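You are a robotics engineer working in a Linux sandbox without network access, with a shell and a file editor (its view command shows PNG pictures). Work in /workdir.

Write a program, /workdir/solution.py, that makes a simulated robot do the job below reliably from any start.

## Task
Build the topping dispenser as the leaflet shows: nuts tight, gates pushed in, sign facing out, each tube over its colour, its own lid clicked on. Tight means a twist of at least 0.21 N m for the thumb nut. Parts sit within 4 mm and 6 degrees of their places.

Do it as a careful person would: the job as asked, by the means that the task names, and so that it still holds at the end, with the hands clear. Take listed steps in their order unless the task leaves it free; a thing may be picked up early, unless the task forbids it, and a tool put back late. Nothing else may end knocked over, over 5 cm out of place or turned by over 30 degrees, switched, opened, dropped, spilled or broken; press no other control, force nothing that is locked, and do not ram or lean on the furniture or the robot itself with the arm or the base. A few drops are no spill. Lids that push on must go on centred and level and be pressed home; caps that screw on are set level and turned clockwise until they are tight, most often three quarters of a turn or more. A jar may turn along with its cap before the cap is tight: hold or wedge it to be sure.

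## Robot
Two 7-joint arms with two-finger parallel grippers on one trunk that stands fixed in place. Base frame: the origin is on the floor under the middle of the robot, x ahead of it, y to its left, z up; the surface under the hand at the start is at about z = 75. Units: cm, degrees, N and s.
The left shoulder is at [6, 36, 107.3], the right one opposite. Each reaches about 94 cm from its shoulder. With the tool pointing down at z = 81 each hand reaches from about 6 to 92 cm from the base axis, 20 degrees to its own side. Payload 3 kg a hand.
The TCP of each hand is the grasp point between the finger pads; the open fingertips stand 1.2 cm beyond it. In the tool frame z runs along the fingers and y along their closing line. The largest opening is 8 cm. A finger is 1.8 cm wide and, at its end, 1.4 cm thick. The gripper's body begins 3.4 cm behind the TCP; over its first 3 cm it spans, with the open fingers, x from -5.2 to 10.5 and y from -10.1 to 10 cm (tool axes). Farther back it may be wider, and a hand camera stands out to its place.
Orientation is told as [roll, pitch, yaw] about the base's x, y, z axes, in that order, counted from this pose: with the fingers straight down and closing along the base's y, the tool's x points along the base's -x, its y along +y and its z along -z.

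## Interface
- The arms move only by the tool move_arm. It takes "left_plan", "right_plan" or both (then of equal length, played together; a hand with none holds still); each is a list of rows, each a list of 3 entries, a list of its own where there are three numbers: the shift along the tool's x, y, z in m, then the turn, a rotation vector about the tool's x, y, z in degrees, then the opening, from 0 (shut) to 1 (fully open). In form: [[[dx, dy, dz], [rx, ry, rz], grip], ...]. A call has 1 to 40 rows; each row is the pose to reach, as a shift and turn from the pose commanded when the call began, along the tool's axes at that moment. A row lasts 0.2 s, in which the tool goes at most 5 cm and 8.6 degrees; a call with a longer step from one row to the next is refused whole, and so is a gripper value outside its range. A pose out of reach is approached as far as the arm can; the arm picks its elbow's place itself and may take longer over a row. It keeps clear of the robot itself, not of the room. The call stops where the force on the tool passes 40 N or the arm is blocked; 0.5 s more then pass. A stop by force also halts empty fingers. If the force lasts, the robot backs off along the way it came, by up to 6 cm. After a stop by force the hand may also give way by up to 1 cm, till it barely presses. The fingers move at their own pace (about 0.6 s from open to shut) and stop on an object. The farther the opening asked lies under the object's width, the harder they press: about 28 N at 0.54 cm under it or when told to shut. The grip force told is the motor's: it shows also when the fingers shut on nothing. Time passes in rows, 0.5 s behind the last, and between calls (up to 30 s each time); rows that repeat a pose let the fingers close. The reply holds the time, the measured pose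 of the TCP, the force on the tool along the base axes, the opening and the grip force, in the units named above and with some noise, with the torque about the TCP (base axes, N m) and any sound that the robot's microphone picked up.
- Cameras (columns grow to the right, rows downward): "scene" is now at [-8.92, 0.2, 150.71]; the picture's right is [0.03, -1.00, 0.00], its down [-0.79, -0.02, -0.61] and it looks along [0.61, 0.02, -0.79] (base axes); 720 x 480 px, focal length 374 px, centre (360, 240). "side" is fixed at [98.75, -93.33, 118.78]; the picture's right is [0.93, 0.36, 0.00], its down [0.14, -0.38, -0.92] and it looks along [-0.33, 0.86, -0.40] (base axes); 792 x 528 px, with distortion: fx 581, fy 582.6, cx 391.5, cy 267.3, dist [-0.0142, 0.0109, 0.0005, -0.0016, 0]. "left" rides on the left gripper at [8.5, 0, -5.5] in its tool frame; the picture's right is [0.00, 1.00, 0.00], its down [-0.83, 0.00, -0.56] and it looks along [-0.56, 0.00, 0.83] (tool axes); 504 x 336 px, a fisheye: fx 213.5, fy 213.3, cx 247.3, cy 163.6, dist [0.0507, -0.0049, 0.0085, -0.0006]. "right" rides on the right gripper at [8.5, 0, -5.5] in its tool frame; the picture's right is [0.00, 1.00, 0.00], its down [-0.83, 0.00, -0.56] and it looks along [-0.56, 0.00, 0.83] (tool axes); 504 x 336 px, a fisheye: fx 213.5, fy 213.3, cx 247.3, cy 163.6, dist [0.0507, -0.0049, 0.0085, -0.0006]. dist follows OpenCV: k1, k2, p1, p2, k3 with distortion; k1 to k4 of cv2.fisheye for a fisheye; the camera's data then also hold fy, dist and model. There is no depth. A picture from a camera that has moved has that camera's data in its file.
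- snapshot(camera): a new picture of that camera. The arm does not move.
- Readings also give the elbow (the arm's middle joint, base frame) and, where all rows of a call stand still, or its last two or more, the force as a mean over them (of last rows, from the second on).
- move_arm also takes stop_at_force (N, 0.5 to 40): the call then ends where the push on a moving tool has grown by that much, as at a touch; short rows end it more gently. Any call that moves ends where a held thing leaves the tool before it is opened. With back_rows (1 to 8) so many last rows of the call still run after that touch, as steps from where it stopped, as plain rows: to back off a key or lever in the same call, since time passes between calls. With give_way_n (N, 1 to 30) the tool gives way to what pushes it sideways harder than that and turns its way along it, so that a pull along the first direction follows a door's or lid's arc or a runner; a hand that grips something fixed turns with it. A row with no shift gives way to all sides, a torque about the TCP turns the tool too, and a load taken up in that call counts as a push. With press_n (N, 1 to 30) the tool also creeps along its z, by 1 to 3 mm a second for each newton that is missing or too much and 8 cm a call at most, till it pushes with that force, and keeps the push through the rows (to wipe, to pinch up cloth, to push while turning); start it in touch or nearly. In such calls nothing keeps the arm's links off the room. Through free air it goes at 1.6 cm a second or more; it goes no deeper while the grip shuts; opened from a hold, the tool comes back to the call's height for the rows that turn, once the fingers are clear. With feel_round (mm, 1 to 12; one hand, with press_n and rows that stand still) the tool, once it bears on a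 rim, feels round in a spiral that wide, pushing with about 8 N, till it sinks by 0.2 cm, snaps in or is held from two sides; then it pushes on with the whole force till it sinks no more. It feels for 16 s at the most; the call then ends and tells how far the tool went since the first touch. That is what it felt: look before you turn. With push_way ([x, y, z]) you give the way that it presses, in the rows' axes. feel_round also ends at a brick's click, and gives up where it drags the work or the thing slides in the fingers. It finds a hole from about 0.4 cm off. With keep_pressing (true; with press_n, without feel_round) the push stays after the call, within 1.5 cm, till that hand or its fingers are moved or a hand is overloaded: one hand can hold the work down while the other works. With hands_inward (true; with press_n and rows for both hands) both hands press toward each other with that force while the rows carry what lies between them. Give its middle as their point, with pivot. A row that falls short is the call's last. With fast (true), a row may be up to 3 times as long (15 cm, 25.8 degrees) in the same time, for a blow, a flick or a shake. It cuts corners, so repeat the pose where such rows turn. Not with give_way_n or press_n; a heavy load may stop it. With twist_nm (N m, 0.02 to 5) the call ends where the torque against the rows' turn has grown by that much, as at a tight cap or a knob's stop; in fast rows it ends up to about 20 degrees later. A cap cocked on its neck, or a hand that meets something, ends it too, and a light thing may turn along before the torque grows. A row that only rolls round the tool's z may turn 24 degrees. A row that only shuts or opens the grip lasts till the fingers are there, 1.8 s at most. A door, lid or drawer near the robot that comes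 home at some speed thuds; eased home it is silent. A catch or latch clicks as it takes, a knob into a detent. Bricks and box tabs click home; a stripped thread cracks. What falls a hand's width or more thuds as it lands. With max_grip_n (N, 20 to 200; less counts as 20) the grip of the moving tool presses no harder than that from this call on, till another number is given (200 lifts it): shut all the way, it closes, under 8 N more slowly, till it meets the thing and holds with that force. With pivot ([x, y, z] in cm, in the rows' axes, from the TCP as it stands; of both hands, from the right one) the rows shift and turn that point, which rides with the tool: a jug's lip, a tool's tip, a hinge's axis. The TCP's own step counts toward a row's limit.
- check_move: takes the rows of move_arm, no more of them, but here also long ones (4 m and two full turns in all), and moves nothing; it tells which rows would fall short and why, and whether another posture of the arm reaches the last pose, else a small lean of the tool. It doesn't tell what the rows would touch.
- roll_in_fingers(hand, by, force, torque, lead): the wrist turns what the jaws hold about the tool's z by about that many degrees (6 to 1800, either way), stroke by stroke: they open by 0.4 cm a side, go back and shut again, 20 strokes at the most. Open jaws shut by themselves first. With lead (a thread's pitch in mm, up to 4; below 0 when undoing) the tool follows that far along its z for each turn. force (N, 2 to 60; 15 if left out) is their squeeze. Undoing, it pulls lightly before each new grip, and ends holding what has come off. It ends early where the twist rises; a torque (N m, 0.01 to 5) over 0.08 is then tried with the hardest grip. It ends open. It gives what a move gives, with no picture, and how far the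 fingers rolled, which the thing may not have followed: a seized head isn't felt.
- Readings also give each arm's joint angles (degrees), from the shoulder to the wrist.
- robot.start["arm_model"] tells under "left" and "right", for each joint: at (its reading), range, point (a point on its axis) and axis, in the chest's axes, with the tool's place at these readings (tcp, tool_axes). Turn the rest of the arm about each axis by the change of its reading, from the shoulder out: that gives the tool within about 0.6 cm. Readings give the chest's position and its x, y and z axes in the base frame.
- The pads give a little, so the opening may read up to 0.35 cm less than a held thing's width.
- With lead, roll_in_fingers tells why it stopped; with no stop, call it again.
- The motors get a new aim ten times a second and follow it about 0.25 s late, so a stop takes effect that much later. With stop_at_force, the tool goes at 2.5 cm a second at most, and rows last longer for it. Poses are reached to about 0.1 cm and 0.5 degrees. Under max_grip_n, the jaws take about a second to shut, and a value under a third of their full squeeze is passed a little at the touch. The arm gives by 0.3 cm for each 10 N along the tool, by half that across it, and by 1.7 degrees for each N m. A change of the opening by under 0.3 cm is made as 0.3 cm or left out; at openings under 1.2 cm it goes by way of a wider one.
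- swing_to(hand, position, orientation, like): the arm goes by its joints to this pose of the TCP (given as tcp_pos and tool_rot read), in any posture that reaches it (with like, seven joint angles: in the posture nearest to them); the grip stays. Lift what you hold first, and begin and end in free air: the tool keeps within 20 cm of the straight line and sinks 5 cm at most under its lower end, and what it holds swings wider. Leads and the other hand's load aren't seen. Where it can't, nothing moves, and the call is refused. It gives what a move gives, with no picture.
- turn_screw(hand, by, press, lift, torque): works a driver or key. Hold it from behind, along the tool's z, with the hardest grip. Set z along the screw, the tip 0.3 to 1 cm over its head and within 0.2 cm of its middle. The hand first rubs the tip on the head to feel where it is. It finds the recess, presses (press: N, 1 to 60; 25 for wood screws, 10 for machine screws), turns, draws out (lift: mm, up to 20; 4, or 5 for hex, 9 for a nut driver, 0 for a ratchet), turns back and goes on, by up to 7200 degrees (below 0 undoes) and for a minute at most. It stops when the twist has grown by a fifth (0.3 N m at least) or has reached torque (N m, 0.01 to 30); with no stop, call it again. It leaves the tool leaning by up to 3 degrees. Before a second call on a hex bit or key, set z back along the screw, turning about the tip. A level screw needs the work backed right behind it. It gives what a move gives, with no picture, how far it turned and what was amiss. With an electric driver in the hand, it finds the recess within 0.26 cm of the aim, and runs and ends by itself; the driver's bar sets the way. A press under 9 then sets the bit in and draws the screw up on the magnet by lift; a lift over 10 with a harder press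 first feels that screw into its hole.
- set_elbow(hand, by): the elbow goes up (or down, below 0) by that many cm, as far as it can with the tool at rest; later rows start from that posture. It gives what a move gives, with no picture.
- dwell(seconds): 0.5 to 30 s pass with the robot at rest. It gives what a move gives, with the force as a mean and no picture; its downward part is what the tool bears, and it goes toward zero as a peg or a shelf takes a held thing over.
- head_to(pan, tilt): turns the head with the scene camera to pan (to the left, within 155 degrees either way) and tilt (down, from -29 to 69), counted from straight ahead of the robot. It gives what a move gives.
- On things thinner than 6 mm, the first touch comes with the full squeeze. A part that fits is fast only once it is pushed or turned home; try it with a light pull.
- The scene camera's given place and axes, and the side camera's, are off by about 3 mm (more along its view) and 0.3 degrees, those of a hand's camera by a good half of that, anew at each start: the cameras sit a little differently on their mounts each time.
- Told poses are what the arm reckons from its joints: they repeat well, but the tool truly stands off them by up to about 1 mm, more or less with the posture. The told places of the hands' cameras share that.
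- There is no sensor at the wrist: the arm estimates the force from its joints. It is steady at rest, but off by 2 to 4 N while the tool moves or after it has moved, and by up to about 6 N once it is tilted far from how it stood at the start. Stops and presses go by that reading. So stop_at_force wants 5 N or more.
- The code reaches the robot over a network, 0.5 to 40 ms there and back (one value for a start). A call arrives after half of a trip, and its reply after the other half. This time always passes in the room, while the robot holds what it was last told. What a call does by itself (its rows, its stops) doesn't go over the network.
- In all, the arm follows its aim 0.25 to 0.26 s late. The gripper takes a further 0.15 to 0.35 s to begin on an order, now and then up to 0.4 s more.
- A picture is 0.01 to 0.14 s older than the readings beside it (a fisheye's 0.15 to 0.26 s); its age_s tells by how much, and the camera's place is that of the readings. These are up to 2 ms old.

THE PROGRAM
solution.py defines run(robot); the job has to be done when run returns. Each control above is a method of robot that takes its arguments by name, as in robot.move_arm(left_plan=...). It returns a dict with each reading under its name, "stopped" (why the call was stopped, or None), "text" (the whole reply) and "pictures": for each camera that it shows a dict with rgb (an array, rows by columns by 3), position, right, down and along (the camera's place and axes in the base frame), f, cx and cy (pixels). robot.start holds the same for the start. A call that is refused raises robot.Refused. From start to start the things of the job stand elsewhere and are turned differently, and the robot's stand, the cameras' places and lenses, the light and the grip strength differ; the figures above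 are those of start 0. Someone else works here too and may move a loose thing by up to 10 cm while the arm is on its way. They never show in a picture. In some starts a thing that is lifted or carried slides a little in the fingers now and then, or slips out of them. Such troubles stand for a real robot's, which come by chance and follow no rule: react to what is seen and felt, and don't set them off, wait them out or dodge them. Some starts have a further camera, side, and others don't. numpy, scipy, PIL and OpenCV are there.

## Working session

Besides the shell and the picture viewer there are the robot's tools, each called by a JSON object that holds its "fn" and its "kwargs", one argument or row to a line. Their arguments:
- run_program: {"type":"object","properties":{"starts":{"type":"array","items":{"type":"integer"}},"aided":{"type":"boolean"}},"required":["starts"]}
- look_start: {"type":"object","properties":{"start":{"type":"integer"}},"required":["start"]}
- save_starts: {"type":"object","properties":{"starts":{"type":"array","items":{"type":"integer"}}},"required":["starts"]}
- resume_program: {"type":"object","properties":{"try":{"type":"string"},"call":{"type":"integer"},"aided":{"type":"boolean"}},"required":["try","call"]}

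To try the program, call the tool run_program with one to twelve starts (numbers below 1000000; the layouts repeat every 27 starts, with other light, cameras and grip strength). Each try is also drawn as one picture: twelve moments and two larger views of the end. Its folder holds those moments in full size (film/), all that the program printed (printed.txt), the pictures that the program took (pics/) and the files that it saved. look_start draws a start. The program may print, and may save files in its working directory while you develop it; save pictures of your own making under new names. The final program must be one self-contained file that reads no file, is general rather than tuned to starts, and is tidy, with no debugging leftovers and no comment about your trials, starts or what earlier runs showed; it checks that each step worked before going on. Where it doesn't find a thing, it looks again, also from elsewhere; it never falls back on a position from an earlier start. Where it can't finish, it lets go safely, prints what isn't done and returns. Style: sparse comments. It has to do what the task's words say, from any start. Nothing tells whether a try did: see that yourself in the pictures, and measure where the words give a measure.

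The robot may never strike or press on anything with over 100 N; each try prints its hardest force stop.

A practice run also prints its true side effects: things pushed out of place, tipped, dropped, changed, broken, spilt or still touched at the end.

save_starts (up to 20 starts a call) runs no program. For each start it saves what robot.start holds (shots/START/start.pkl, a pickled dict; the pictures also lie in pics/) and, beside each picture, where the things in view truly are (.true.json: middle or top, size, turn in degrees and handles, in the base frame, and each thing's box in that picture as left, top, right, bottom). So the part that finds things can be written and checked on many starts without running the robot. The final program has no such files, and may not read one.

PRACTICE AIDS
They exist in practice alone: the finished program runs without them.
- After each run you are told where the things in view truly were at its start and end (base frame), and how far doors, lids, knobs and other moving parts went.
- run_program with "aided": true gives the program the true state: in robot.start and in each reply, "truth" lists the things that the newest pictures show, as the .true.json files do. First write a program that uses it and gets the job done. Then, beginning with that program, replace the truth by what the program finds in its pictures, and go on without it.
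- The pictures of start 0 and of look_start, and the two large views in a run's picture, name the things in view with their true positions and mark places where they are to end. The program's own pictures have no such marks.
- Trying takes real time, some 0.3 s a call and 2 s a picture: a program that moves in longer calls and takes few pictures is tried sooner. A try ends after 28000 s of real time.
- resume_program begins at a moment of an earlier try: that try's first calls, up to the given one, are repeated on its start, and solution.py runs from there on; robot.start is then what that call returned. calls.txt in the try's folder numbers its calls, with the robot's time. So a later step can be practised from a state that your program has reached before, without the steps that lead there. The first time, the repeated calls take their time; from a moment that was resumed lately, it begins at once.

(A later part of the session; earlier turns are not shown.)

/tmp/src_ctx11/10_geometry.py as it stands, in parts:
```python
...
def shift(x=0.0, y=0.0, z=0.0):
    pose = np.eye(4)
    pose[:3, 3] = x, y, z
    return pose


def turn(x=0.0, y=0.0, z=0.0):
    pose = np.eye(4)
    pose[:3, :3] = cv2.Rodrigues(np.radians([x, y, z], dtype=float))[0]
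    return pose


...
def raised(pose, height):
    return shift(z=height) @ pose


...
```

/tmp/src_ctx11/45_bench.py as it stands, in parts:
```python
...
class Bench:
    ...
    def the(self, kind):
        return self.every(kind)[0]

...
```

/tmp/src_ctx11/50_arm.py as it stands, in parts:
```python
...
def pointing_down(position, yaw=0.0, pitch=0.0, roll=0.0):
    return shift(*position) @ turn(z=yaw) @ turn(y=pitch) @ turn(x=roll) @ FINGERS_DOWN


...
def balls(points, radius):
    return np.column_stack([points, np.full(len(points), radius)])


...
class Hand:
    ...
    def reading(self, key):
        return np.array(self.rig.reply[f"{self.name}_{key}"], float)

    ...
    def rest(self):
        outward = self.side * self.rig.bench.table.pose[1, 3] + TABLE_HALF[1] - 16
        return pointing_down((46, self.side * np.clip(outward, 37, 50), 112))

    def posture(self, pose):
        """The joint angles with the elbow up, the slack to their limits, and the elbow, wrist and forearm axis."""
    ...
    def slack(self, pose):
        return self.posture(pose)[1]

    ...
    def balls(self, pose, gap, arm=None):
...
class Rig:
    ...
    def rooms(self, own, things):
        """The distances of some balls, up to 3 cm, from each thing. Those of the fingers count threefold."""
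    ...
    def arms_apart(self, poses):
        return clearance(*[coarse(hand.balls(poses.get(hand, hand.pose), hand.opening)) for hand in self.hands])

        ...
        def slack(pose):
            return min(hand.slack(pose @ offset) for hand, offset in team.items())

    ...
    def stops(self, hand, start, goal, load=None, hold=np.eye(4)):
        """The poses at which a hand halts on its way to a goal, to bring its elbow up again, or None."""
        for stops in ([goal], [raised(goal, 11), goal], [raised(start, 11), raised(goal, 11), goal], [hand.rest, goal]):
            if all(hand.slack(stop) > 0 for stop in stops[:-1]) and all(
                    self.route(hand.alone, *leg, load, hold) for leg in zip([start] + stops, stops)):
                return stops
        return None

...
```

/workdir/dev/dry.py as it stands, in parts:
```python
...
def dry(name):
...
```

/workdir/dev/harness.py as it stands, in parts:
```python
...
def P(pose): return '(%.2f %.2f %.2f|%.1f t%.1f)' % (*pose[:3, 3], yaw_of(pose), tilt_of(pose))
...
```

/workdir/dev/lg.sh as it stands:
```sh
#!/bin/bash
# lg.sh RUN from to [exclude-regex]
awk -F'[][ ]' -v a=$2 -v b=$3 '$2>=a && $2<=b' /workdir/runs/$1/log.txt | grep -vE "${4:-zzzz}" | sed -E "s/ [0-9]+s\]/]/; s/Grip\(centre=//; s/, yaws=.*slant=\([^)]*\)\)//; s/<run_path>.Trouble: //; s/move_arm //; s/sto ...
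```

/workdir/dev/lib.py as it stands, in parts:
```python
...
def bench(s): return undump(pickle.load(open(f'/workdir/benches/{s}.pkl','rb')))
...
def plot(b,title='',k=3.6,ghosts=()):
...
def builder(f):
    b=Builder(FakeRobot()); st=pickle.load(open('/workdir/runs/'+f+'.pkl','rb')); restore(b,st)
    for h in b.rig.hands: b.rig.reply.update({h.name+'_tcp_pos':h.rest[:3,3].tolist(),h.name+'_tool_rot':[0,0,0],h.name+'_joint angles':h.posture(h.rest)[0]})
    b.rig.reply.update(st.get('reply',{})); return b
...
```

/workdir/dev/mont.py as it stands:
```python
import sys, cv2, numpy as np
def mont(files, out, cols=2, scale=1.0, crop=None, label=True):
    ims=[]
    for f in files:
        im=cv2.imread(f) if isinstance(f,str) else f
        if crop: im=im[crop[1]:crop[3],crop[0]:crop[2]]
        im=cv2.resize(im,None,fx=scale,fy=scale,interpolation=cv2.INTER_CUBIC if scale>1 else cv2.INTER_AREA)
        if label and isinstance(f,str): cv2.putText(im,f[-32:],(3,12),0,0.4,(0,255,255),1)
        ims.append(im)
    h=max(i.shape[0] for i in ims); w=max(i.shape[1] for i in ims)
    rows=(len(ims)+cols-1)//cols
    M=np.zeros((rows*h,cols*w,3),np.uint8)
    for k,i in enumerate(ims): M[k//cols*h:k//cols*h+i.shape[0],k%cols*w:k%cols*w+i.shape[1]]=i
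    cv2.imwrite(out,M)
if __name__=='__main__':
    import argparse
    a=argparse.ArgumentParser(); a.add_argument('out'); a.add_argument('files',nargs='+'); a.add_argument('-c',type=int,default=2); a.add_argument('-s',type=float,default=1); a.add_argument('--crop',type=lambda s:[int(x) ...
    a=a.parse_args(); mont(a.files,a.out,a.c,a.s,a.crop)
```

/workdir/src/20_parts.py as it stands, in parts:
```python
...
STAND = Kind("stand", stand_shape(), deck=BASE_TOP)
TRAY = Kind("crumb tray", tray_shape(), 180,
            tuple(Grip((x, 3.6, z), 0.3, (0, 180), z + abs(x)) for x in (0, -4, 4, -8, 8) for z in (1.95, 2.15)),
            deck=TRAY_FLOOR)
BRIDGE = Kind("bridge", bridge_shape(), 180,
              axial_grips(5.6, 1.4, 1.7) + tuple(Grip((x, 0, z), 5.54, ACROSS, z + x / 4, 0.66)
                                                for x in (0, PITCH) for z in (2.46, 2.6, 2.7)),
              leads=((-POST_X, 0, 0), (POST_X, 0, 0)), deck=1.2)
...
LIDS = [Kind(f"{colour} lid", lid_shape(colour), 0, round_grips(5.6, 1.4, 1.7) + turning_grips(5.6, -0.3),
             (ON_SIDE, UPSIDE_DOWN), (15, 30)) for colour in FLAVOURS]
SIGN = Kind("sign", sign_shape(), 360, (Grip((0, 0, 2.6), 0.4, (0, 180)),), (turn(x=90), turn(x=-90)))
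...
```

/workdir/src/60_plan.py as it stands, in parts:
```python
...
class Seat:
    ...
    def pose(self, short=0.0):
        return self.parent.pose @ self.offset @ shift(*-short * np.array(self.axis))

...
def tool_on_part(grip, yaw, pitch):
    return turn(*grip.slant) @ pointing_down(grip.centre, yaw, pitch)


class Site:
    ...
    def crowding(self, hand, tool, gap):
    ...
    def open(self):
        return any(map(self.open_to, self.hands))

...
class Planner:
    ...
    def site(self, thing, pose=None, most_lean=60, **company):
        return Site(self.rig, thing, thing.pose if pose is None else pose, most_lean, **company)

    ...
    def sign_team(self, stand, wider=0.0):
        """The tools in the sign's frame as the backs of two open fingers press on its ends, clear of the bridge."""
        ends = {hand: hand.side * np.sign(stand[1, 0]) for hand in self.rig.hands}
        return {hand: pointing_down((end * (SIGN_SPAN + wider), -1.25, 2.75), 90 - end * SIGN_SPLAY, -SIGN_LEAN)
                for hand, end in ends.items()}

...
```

View /tmp/m.png

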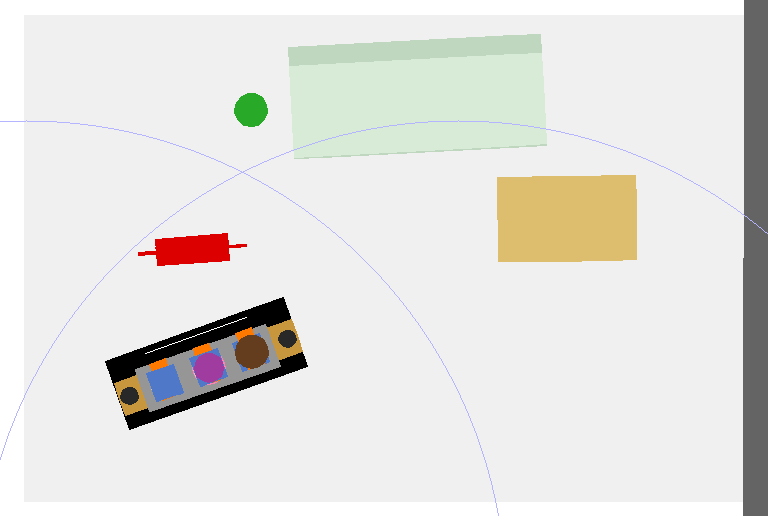

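```bash
cd /workdir && cat > /tmp/t2.py <<'E'
exec(open('/workdir/dev/lib.py').read())
b=builder('037_start115/state_20'); t=b.bench.the(LIDS[2]); t.pose=shift(87.66,-1.38,75)
h=b.rig.hands[0]; print(h.model['range'])
for yaw in (-15,-22,-30,-45):
  for p in (30,34,38,41,45,48,52):
    T=t.pose@turn(z=yaw)@pointing_down((-1,0,1.9),0,-p)
    j,s,(e,w,f)=h.posture(T); print(yaw,p,'slack %.2f reach %.2f'%(s,71.7-np.linalg.norm(w-h.shoulder)),np.round(j),'%.2f'%h.slack(raised(T,12)))
E
python /tmp/t2.py; ls runs/dry | head -3; grep -l "1.86666\|1.63333\|1.66666" /tmp/dry*  runs/dry/*.txt 2>/dev/null | head; cat dev/dryall.sh
```

```text
[[-164.  164.]
 [ -99.   99.]
 [-164.  164.]
 [   6.  174.]
 [-164.  164.]
 [ -33.  179.]
 [-209.  119.]]
-15 30 slack -1.02 reach -1.02 [25. 88.  0. 27. -9. 36. 16.] 0.72
-15 34 slack -0.44 reach -0.44 [ 25.  90.   0.  27. -11.  31.  18.] 1.52
-15 38 slack 0.02 reach 0.02 [ 25.  85.   0.  37. -18.  21.  25.] 2.19
-15 41 slack 0.28 reach 0.28 [ 25.  84.   0.  40. -25.  16.  31.] 2.02
-15 45 slack -0.36 reach 0.44 [ 24.  84.   0.  40. -29.  13.  35.] -0.01
-15 48 slack -1.81 reach 0.54 [ 24.  84.   0.  37. -30.  13.  36.] -1.51
-15 52 slack -3.60 reach 0.57 [ 24.  85.   0.  32. -32.  13.  37.] -3.47
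-22 30 slack -0.92 reach -0.92 [25. 89.  0. 27. -2. 35.  4.] 0.86
-22 34 slack -0.33 reach -0.33 [25. 90.  0. 27. -3. 30.  5.] 1.67
-22 38 slack 0.11 reach 0.11 [25. 85.  0. 38. -5. 19.  7.] 2.36
-22 41 slack 0.35 reach 0.35 [25. 84.  0. 41. -7. 14.  9.] 1.61
-22 45 slack -0.86 reach 0.55 [24. 84.  0. 40. -9. 12. 10.] -0.51
-22 48 slack -2.27 reach 0.61 [25. 84.  0. 36. -9. 12. 11.] -2.03
-22 52 slack -3.94 reach 0.55 [ 25.  86.   0.  31. -10.  12.  11.] -3.96
-30 30 slack -0.94 reach -0.94 [24. 89.  0. 27.  5. 35. -9.] 0.82
-30 34 slack -0.36 reach -0.36 [ 24.  90.   0.  27.   7.  30. -10.] 1.63
-30 38 slack 0.09 reach 0.09 [ 24.  85.   0.  38.  11.  20. -14.] 2.32
-30 41 slack 0.33 reach 0.33 [ 24.  84.   0.  41.  15.  14. -18.] 1.72
-30 45 slack -0.74 reach 0.53 [ 25.  84.   0.  40.  18.  12. -21.] -0.38
-30 48 slack -2.17 reach 0.60 [ 25.  84.   0.  36.  19.  12. -22.] -1.90
-30 52 slack -3.87 reach 0.56 [ 25.  86.   0.  31.  20.  12. -23.] -3.85
-45 30 slack -1.43 reach -1.43 [ 23.  88.   0.  27.  17.  38. -33.] 0.24
-45 34 slack -0.84 reach -0.84 [ 23.  89.   0.  27.  22.  34. -37.] 0.99
-45 38 slack -0.36 reach -0.36 [ 23.  90.   0.  27.  27.  30. -42.] 1.63
-45 41 slack -0.08 reach -0.08 [ 23.  87.   0.  34.  36.  24. -51.] 2.04
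-45 45 slack 0.20 reach 0.20 [ 24.  85.   0.  39.  50.  20. -64.] 1.32
-45 48 slack -0.41 reach 0.31 [ 24.  84.   0.  38.  54.  19. -67.] 0.13
-45 52 slack -1.83 reach 0.31 [ 25.  84.   0.  34.  55.  19. -66.] -1.53
0_01.pkl
0_02.pkl
0_03.pkl
#!/bin/bash
cd /workdir; L=${@:-$(seq 0 26)}; echo $L | tr ' ' '\n' | xargs -P 2 -n 1 timeout ${TO:-500} python dev/dry.py 2>&1 | sed -u 's/relay://g; s/ _t / /; s/ _r / /; s/ !\([789]\|1[01]\):bridge-[0-9.]*//g; s/ !1[234]:valve body-0.[0-6]//g' | grep --line-buffered "^[0-9d]\|Error\|src/" | stdbuf -oL cut -c1-260
```

```bash
cd /workdir && cat > /tmp/t3.py <<'E'
exec(open('/workdir/dev/lib.py').read())
for L in range(27):
    b=builder('dry/%d_01'%L)
    for t in b.bench.loose:
        if min(np.linalg.norm(t.centre-h.shoulder) for h in b.rig.hands)<88: continue
        S=b.planner.site(t,ignored=b.bench.loose+[b.bench.the(k) for k in (TRAY,BRIDGE,STAND)]); best=(-9,)
        for p,g,h in itertools.product((30,38,41,45,-30,-38,-41,-45),t.kind.grips,b.rig.hands):
            if g.rough: continue
            for y in g.yaws:
                for sy in S.turns:
                    T=sy@tool_on_part(g,y,p); s=h.slack(T)
                    if s>best[0] and s>-3 and S.crowding(h,T,g.width+g.play)<np.inf: best=(s,h.name,p)
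        if best[0]<2.5: print(L,t.kind.name,P(t.pose),best,flush=True)
E
python /tmp/t3.py
```

```text
1 valve body (94.47 33.20 75.00|22.9 t0.0) (np.float64(1.293422630559263), 'left', -38)
1 cup (90.62 -19.07 75.00|0.0 t0.0) (np.float64(2.0085790253098423), 'right', 38)
4 green lid (86.33 4.63 75.00|-0.0 t0.0) (np.float64(1.4957874384824805), 'left', 30)
4 tube (90.56 -57.44 75.00|0.0 t0.0) (np.float64(2.219464843882676), 'right', -41)
4 brown lid (91.88 14.99 75.00|0.0 t0.0) (np.float64(0.5858247376625485), 'left', 41)
7 green lid (87.51 -1.43 75.00|-0.0 t0.0) (np.float64(-1.6024787377865977), 'left', 45)
7 valve body (86.71 -70.61 75.00|24.8 t0.0) (np.float64(1.822385033324693), 'right', 38)
21 cup (87.86 5.33 75.00|0.0 t0.0) (np.float64(1.3294322950030306), 'left', 38)
23 cup (86.67 2.18 75.00|0.0 t0.0) (np.float64(1.198896099920276), 'left', -38)
```

```bash
cd /workdir && cat > /tmp/t4.py <<'E'
exec(open('/workdir/dev/lib.py').read())
b=builder('037_start120/state_15'); rig=b.rig; L,R=rig.hands
print(P(L.pose),P(R.pose),R.reading('joint angles'),R.slack(R.pose),rig.arms_apart({}),R.opening,L.opening)
print(rig.stops(R,R.pose,R.rest) is not None, rig.stops(L,L.pose,L.rest) is not None)
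for z in (0,3,6,9,12,15): print(z,'%.2f %.2f'%(rig.arms_apart({R:raised(R.pose,z)}),R.slack(raised(R.pose,z))))
rig.reply.update({'left_tcp_pos':L.rest[:3,3].tolist(),'left_tool_rot':[0,0,0]})
print(rig.stops(R,R.pose,R.rest) is not None)
E
python /tmp/t4.py; W=200 dev/lg.sh 037_start120 621 630 | cut -c1-150; NOSAVE=1 ONCE=1 timeout 300 python dev/dry.py dry/25_21 -v 2>&1 | tail -15 | cut -c1-200
```

```text
(67.29 15.16 92.06|170.6 t179.6) (65.07 -7.05 79.13|110.7 t135.3) [15.2 47.   1.8 94.3 54.  57.8 47.7] 4.976034323632918 8.640506004310486 1.5 3.99
False True
0 8.64 4.98
3 7.44 5.19
6 6.94 5.41
9 7.07 5.63
12 6.98 5.85
15 7.46 6.06
False
[621] seated [-0.17 0.06 0.21 0.86 5.3 -0.14] 0.35
[621] STEP 15 tube
[621] take tube (77.97 60.42 75.00|0.0 t0.0) left (0, 0, 7.4), width=5.0 lean 10 1.14
[621] TROUBLE the right hand has no free way
[625] TROUBLE the right hand has no free way
  File "/workdir/src/90_run.py", line 257, in persist
    return step()
  File "/workdir/src/90_run.py", line 194, in fit_sign
    team = self.clamp_sign(sign, stand)
  File "/workdir/src/90_run.py", line 119, in clamp_sign
    rig.travel(hand, raised(sign.pose @ wide[hand], 4), FULLY_OPEN)
    ~~~~~~~~~~^^^^^^^^^^^^^^^^^^^^^^^^^^^^^^^^^^^^^^^^^^^^^^^^^^^^^
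  File "/workdir/src/50_arm.py", line 334, in travel
    raise Trouble(f"the {hand.name} hand has no free way")
Trouble: the left hand has no free way
STEP 21 sign
 take sign holder (57.37 -28.90 75.00|150.0 t0.0) right Grip(centre=(0, 0, 2.2), width=1.9, yaws=(0, 180), cost=0.5, play=1.6, pitches=(-20, 20), rough=False, slant=(0, 0, 0)) lean 20 3.10
  gripped 1.90 0.1 [0. 0. 0.] [ 0.  0.  0. -0. -0. -0.]
TROUBLE the left hand has no free way
dry/25_21 FAIL 21 sign: the left hand has no free way [fit_sign clamp_sign travel] calls 16 rows 100 33s relay:21:holder <21:t hand has no free way> 
```

```bash
cd /workdir && cat dev/dry.py dev/dry_stubs.py; cat dev/ed.py; cat dev/x_quick.py
```

```text
"""dry.py STATE|layout...: runs the planning and motion logic on a kinematic stand-in, with perfect sight."""
exec(open('/workdir/dev/lib.py').read())
VERB='-v' in sys.argv; _S['quiet']=not VERB
class Dry(FakeRobot):
    def answer(s,**k): return dict(stopped=None,text='',**k)
    def put(s,h,pose,q):
        s.rig.reply.update({h.name+'_tcp_pos':pose[:3,3].copy(),h.name+'_tool_rot':Rotation.from_matrix((pose@FINGERS_DOWN)[:3,:3]).as_euler('xyz',True),h.name+'_joint angles':q})
    def move_arm(s,**a):
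        s.calls+=1
        for h in s.rig.hands:
            rows=a.get(h.name+'_plan')
            if not rows: continue
            p0=last=h.pose; q=h.reading('joint angles')
            for d,r,g in rows:
                pose=p0@shift(*np.array(d)*100)@turn(*r); dd,da=apart(last,pose); last=pose; s.rows+=1
                assert dd<5 and da<8.6,('long row',dd,da)
                for _ in range(2):
                    tool,pts,ax=h.chain(q); J=np.vstack([np.radians(np.cross(ax,tool[:3,3]-pts)).T,ax.T]); q=q+J.T@np.linalg.solve(J@J.T+1e-4*np.eye(6),difference(tool,pose))
                s.put(h,pose,q); T=[s.rig.bench.wall]+s.rig.bench.others(h.load,*[t for t in s.rig.bench.every(SIGN) if s.rig.other(h).load is t])
                if dd>.01 or da>.1:
                    own=h.balls(pose,h.gap,(pts[3],pts[4],ax[4]*np.sign(ax[4]@(pts[4]-pts[3])))); rm=s.rig.rooms(own,T)
                    if rm.min()<-.05 and not (g==0 and T[rm.argmin()].kind in (STAND,*LIDS) and not h.load) and T[rm.argmin()].kind is not SIGN: log('HIT',T[rm.argmin()].kind.name,rm.min(),own[(T[rm.argmin()].distance(own[:,:3])-own[:,3]).argmin(),3],h.gap,[(f.name,f.lineno) for f in traceback.extract_stack()[4:-3]]); s.hits[(_S['step'],T[rm.argmin()].kind.name)]=round(min(rm.min(),s.hits.get((_S['step'],T[rm.argmin()].kind.name),0)),1)
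            s.rig.reply[h.name+'_finger_gap']=g*8 if g else s.width
        return s.answer()
    def set_elbow(s,hand,by):
        h=s.rig.hands[hand=='right']; s.put(h,h.pose,np.array(h.posture(h.pose)[0])); return s.answer()
    def swing_to(s,hand,**a): return s.set_elbow(hand,0)
    def roll_in_fingers(s,hand,**a): s.rig.reply[hand+'_finger_gap']=3.75; return {'stopped':'torque asked for','text':'','fingers rolled':2200}
    def dwell(s,**a): return s.answer()
Rig.call=_call; Rig.look=lambda s,h:None
Worker.refit=lambda *a,**k:True; Worker.check_hold=lambda *a,**k:None; examine=lambda kind,pose,*a,**k:Thing(kind,pose)
exec(open('/workdir/dev/dry_stubs.py').read())
def dry(name):
    R=_S['R']=Dry(); R.calls=R.rows=0; R.hits={}; t0=time.time(); _S['step']=-1
    if '/' in name: B=builder(name); first=int(name[-2:])
    else:
        B=Builder(FakeRobot()); b=B.bench=B.rig.bench=bench(name); B.planner=Planner(B.rig); first=1
        if not b.every(SIGN): b.things.append(Thing(SIGN,b.the(HOLDER).pose@IN_HOLDER))
        sg=[t for t in truth(name) if 'sign' in t['name']][0]
        if abs(wrapped(yaw_of(b.the(HOLDER).pose)-sg['yaw']))>90: b.the(HOLDER).pose=b.the(HOLDER).pose@turn(z=180)
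        b.the(SIGN).pose=b.the(HOLDER).pose@IN_HOLDER; b.the(SIGN).parent=b.the(HOLDER)
        for t in b.things:
            if t.kind in SMALL+LARGE and tilt_of(t.pose)<5: t.pose[2,3]=75+(.65 if t.pose[2,3]>75.35 else 0)
    R.rig=B.rig; B.rig.robot=R
    if '/' not in name:
        for h in B.rig.hands: R.put(h,h.rest,np.array(h.posture(h.rest)[0]))
    out='ok'; notes=R.notes=[]
    for k,(nm,step) in enumerate(B.steps()):
        if k<first or k>LAST: continue
        _S['step']=k; log('STEP',k,nm); tag=name.split('/')[-1].split('_')[0]
        if tag!='state' and not os.environ.get('NOSAVE'): pickle.dump(_state(B),open('/workdir/runs/dry/%s_%02d.pkl'%(tag,k),'wb'))
        try: B.persist(step)
        except Trouble as e:
            out='FAIL %d %s: %s [%s]'%(k,nm,e,' '.join(f.name for f in traceback.extract_tb(e.__traceback__)[2:]))
            if VERB: traceback.print_exc()
            break
    print(name,out,'calls',R.calls,'rows',R.rows,'%.0fs'%(time.time()-t0),' '.join(notes),' '.join('!%d:%s%.1f'%(a,b,v) for (a,b),v in R.hits.items()),flush=True); return B
LAST=int(os.environ.get('LAST',99))
if __name__=='__main__':
    for n in sys.argv[1:]:
        if n[0]!='-': B=dry(n)
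_take=Worker.take
def _t(s,thing,plan):
    def p():
        g=plan()
        if g: s.rig.robot.width=g.grip.width
        return g
    return _take(s,thing,p)
Worker.take=_t
_relay=Worker.relay
def _r(s,thing,plan): s.rig.robot.notes.append('relay:%d:%s'%(_S['step'],thing.kind.name.split()[-1])); return _relay(s,thing,plan)
Worker.relay=_r
Worker.look_round=lambda *a:[]
Builder.read_sign=lambda *a:None
Builder.squeeze=lambda s,team,sign:100*(15-abs(list(team.values())[0][0,3]))
_dp=Builder.draw_post
def _d(s,draw):
    side,course=draw.side,draw.course; s.rig.robot.width=1.8; a=s.bench.the(STAND).pose; ok=_dp(s,draw); b=s.bench.the(STAND).pose
    s.rig.robot.notes.append('%s%.0f/%.0f'%(course.__name__[0],np.linalg.norm(post_of(a,side)-post_of(b,side)),apart(a,b)[1])); return ok
Builder.draw_post=_d
_log=log
def log(*a):
    if a[0]=='TROUBLE' or a[0]=='  no way': _S['R'].notes.append('<%d:%s>'%(_S['step'],str(a[1])[-22:]))
    _log(*a)
Worker.sticking_out=lambda *a:0
Rig.look=lambda s,h:type('V',(),dict(sees=lambda *a:np.zeros(1)))()
if os.environ.get('ONCE'): ATTEMPTS=1
def ed(p,*pairs):
    p='/workdir/'+p if '/' in p else __import__('glob').glob(f'/workdir/src/{p}*.py')[0]; s=open(p).read()
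    for a,b in zip(pairs[::2],pairs[1::2]):
        assert s.count(a)>=1,(p,a); s=s.replace(a,b)
    open(p,'w').write(s)
def cut(p,a,b,new=''):
    p=__import__('glob').glob(f'/workdir/src/{p}*.py')[0]; s=open(p).read(); i=s.index(a); j=s.index(b,i+1) if b else len(s)
    open(p,'w').write(s[:i]+new+s[j:])

def _right(self):
    for thing in self.bench.loose:
        for _ in range(3):
            if tilt_of(thing.pose) > 20:
                self.make_room(thing)
                self.relay(thing, lambda: self.planner.stopover(thing))
                self.confirm(thing, min(self.rig.hands, key=lambda h: apart(h.pose, thing.pose)[0]))
def _steps(self):
    yield "finding the parts", self.survey
    yield "stand", self.place_stand
    yield "righting", partial(_right, self)
    yield "sign", self.fit_sign
    yield "putting the sign's holder back", self.return_holder
Builder.steps = _steps
```

```bash
cd /workdir && cat > /tmp/t4.py <<'E'
exec(open('/workdir/dev/lib.py').read())
b=builder('037_start120/state_15'); rig=b.rig; L,R=rig.hands; T=b.bench.things
for z in range(0,16):
    r=rig.rooms(R.balls(raised(R.pose,z),1.5),T); print(z,T[r.argmin()].kind.name,'%.2f'%r.min(),end='; ')
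E
python /tmp/t4.py; cat > /tmp/t5.py <<'E'
import sys,os; os.environ.update(NOSAVE='1',ONCE='1'); sys.argv=['x']
src=open('/workdir/dev/dry.py').read(); exec(src)
B=dry('dry/25_21'); rig=B.rig; L,R=rig.hands; sign=B.bench.the(SIGN); wide=B.planner.sign_team(B.bench.the(STAND).pose,1)
g=raised(sign.pose@wide[L],4); print(P(sign.pose),P(g),P(L.pose),np.round(L.posture(g)[0]),L.slack(g)); T=[B.bench.wall]+B.bench.things
for z in range(0,28,2):
    r=rig.rooms(L.balls(raised(g,z),8),T); print(z,T[r.argmin()].kind.name,'%.2f s%.2f'%(r.min(),L.slack(raised(g,z))),end='; ')
cv2.imwrite('/tmp/m.png',plot(B.bench,k=6))
E
python /tmp/t5.py
```

```text
0 bridge 1.42; 1 bridge 0.93; 2 bridge 0.91; 3 bridge 1.04; 4 bridge 1.68; 5 bridge 0.76; 6 bridge 0.07; 7 bridge 0.55; 8 bridge 1.86; 9 leaflet 3.00; 10 leaflet 3.00; 11 leaflet 3.00; 12 leaflet 3.00; 13 leaflet 3.00; 14 leaflet 3.00; 15 leaflet 3.00; dry/25_21 FAIL 21 sign: the left hand has no free way [fit_sign clamp_sign travel] calls 16 rows 100 33s relay:21:holder <21:t hand has no free way> 
(66.39 -16.90 75.60|98.0 t0.0) (65.52 -1.73 82.35|2.0 t153.5) (46.00 42.10 112.00|180.0 t180.0) [  29.   64.    0.   51.   13.   88. -153.] 1.3571497837592688
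0 slide gate -0.00 s1.36; 2 slide gate -0.00 s1.41; 4 slide gate 1.45 s1.40; 6 tube 1.60 s1.34; 8 green lid 1.53 s1.23; 10 green lid 1.26 s1.05; 12 green lid 1.70 s0.83; 14 wall 3.00 s0.55; 16 wall 3.00 s0.21; 18 wall 3.00 s-0.17; 20 wall 3.00 s-0.61; 22 wall 3.00 s-1.11; 24 wall 3.00 s-1.66; 26 wall 3.00 s-2.26; 
```

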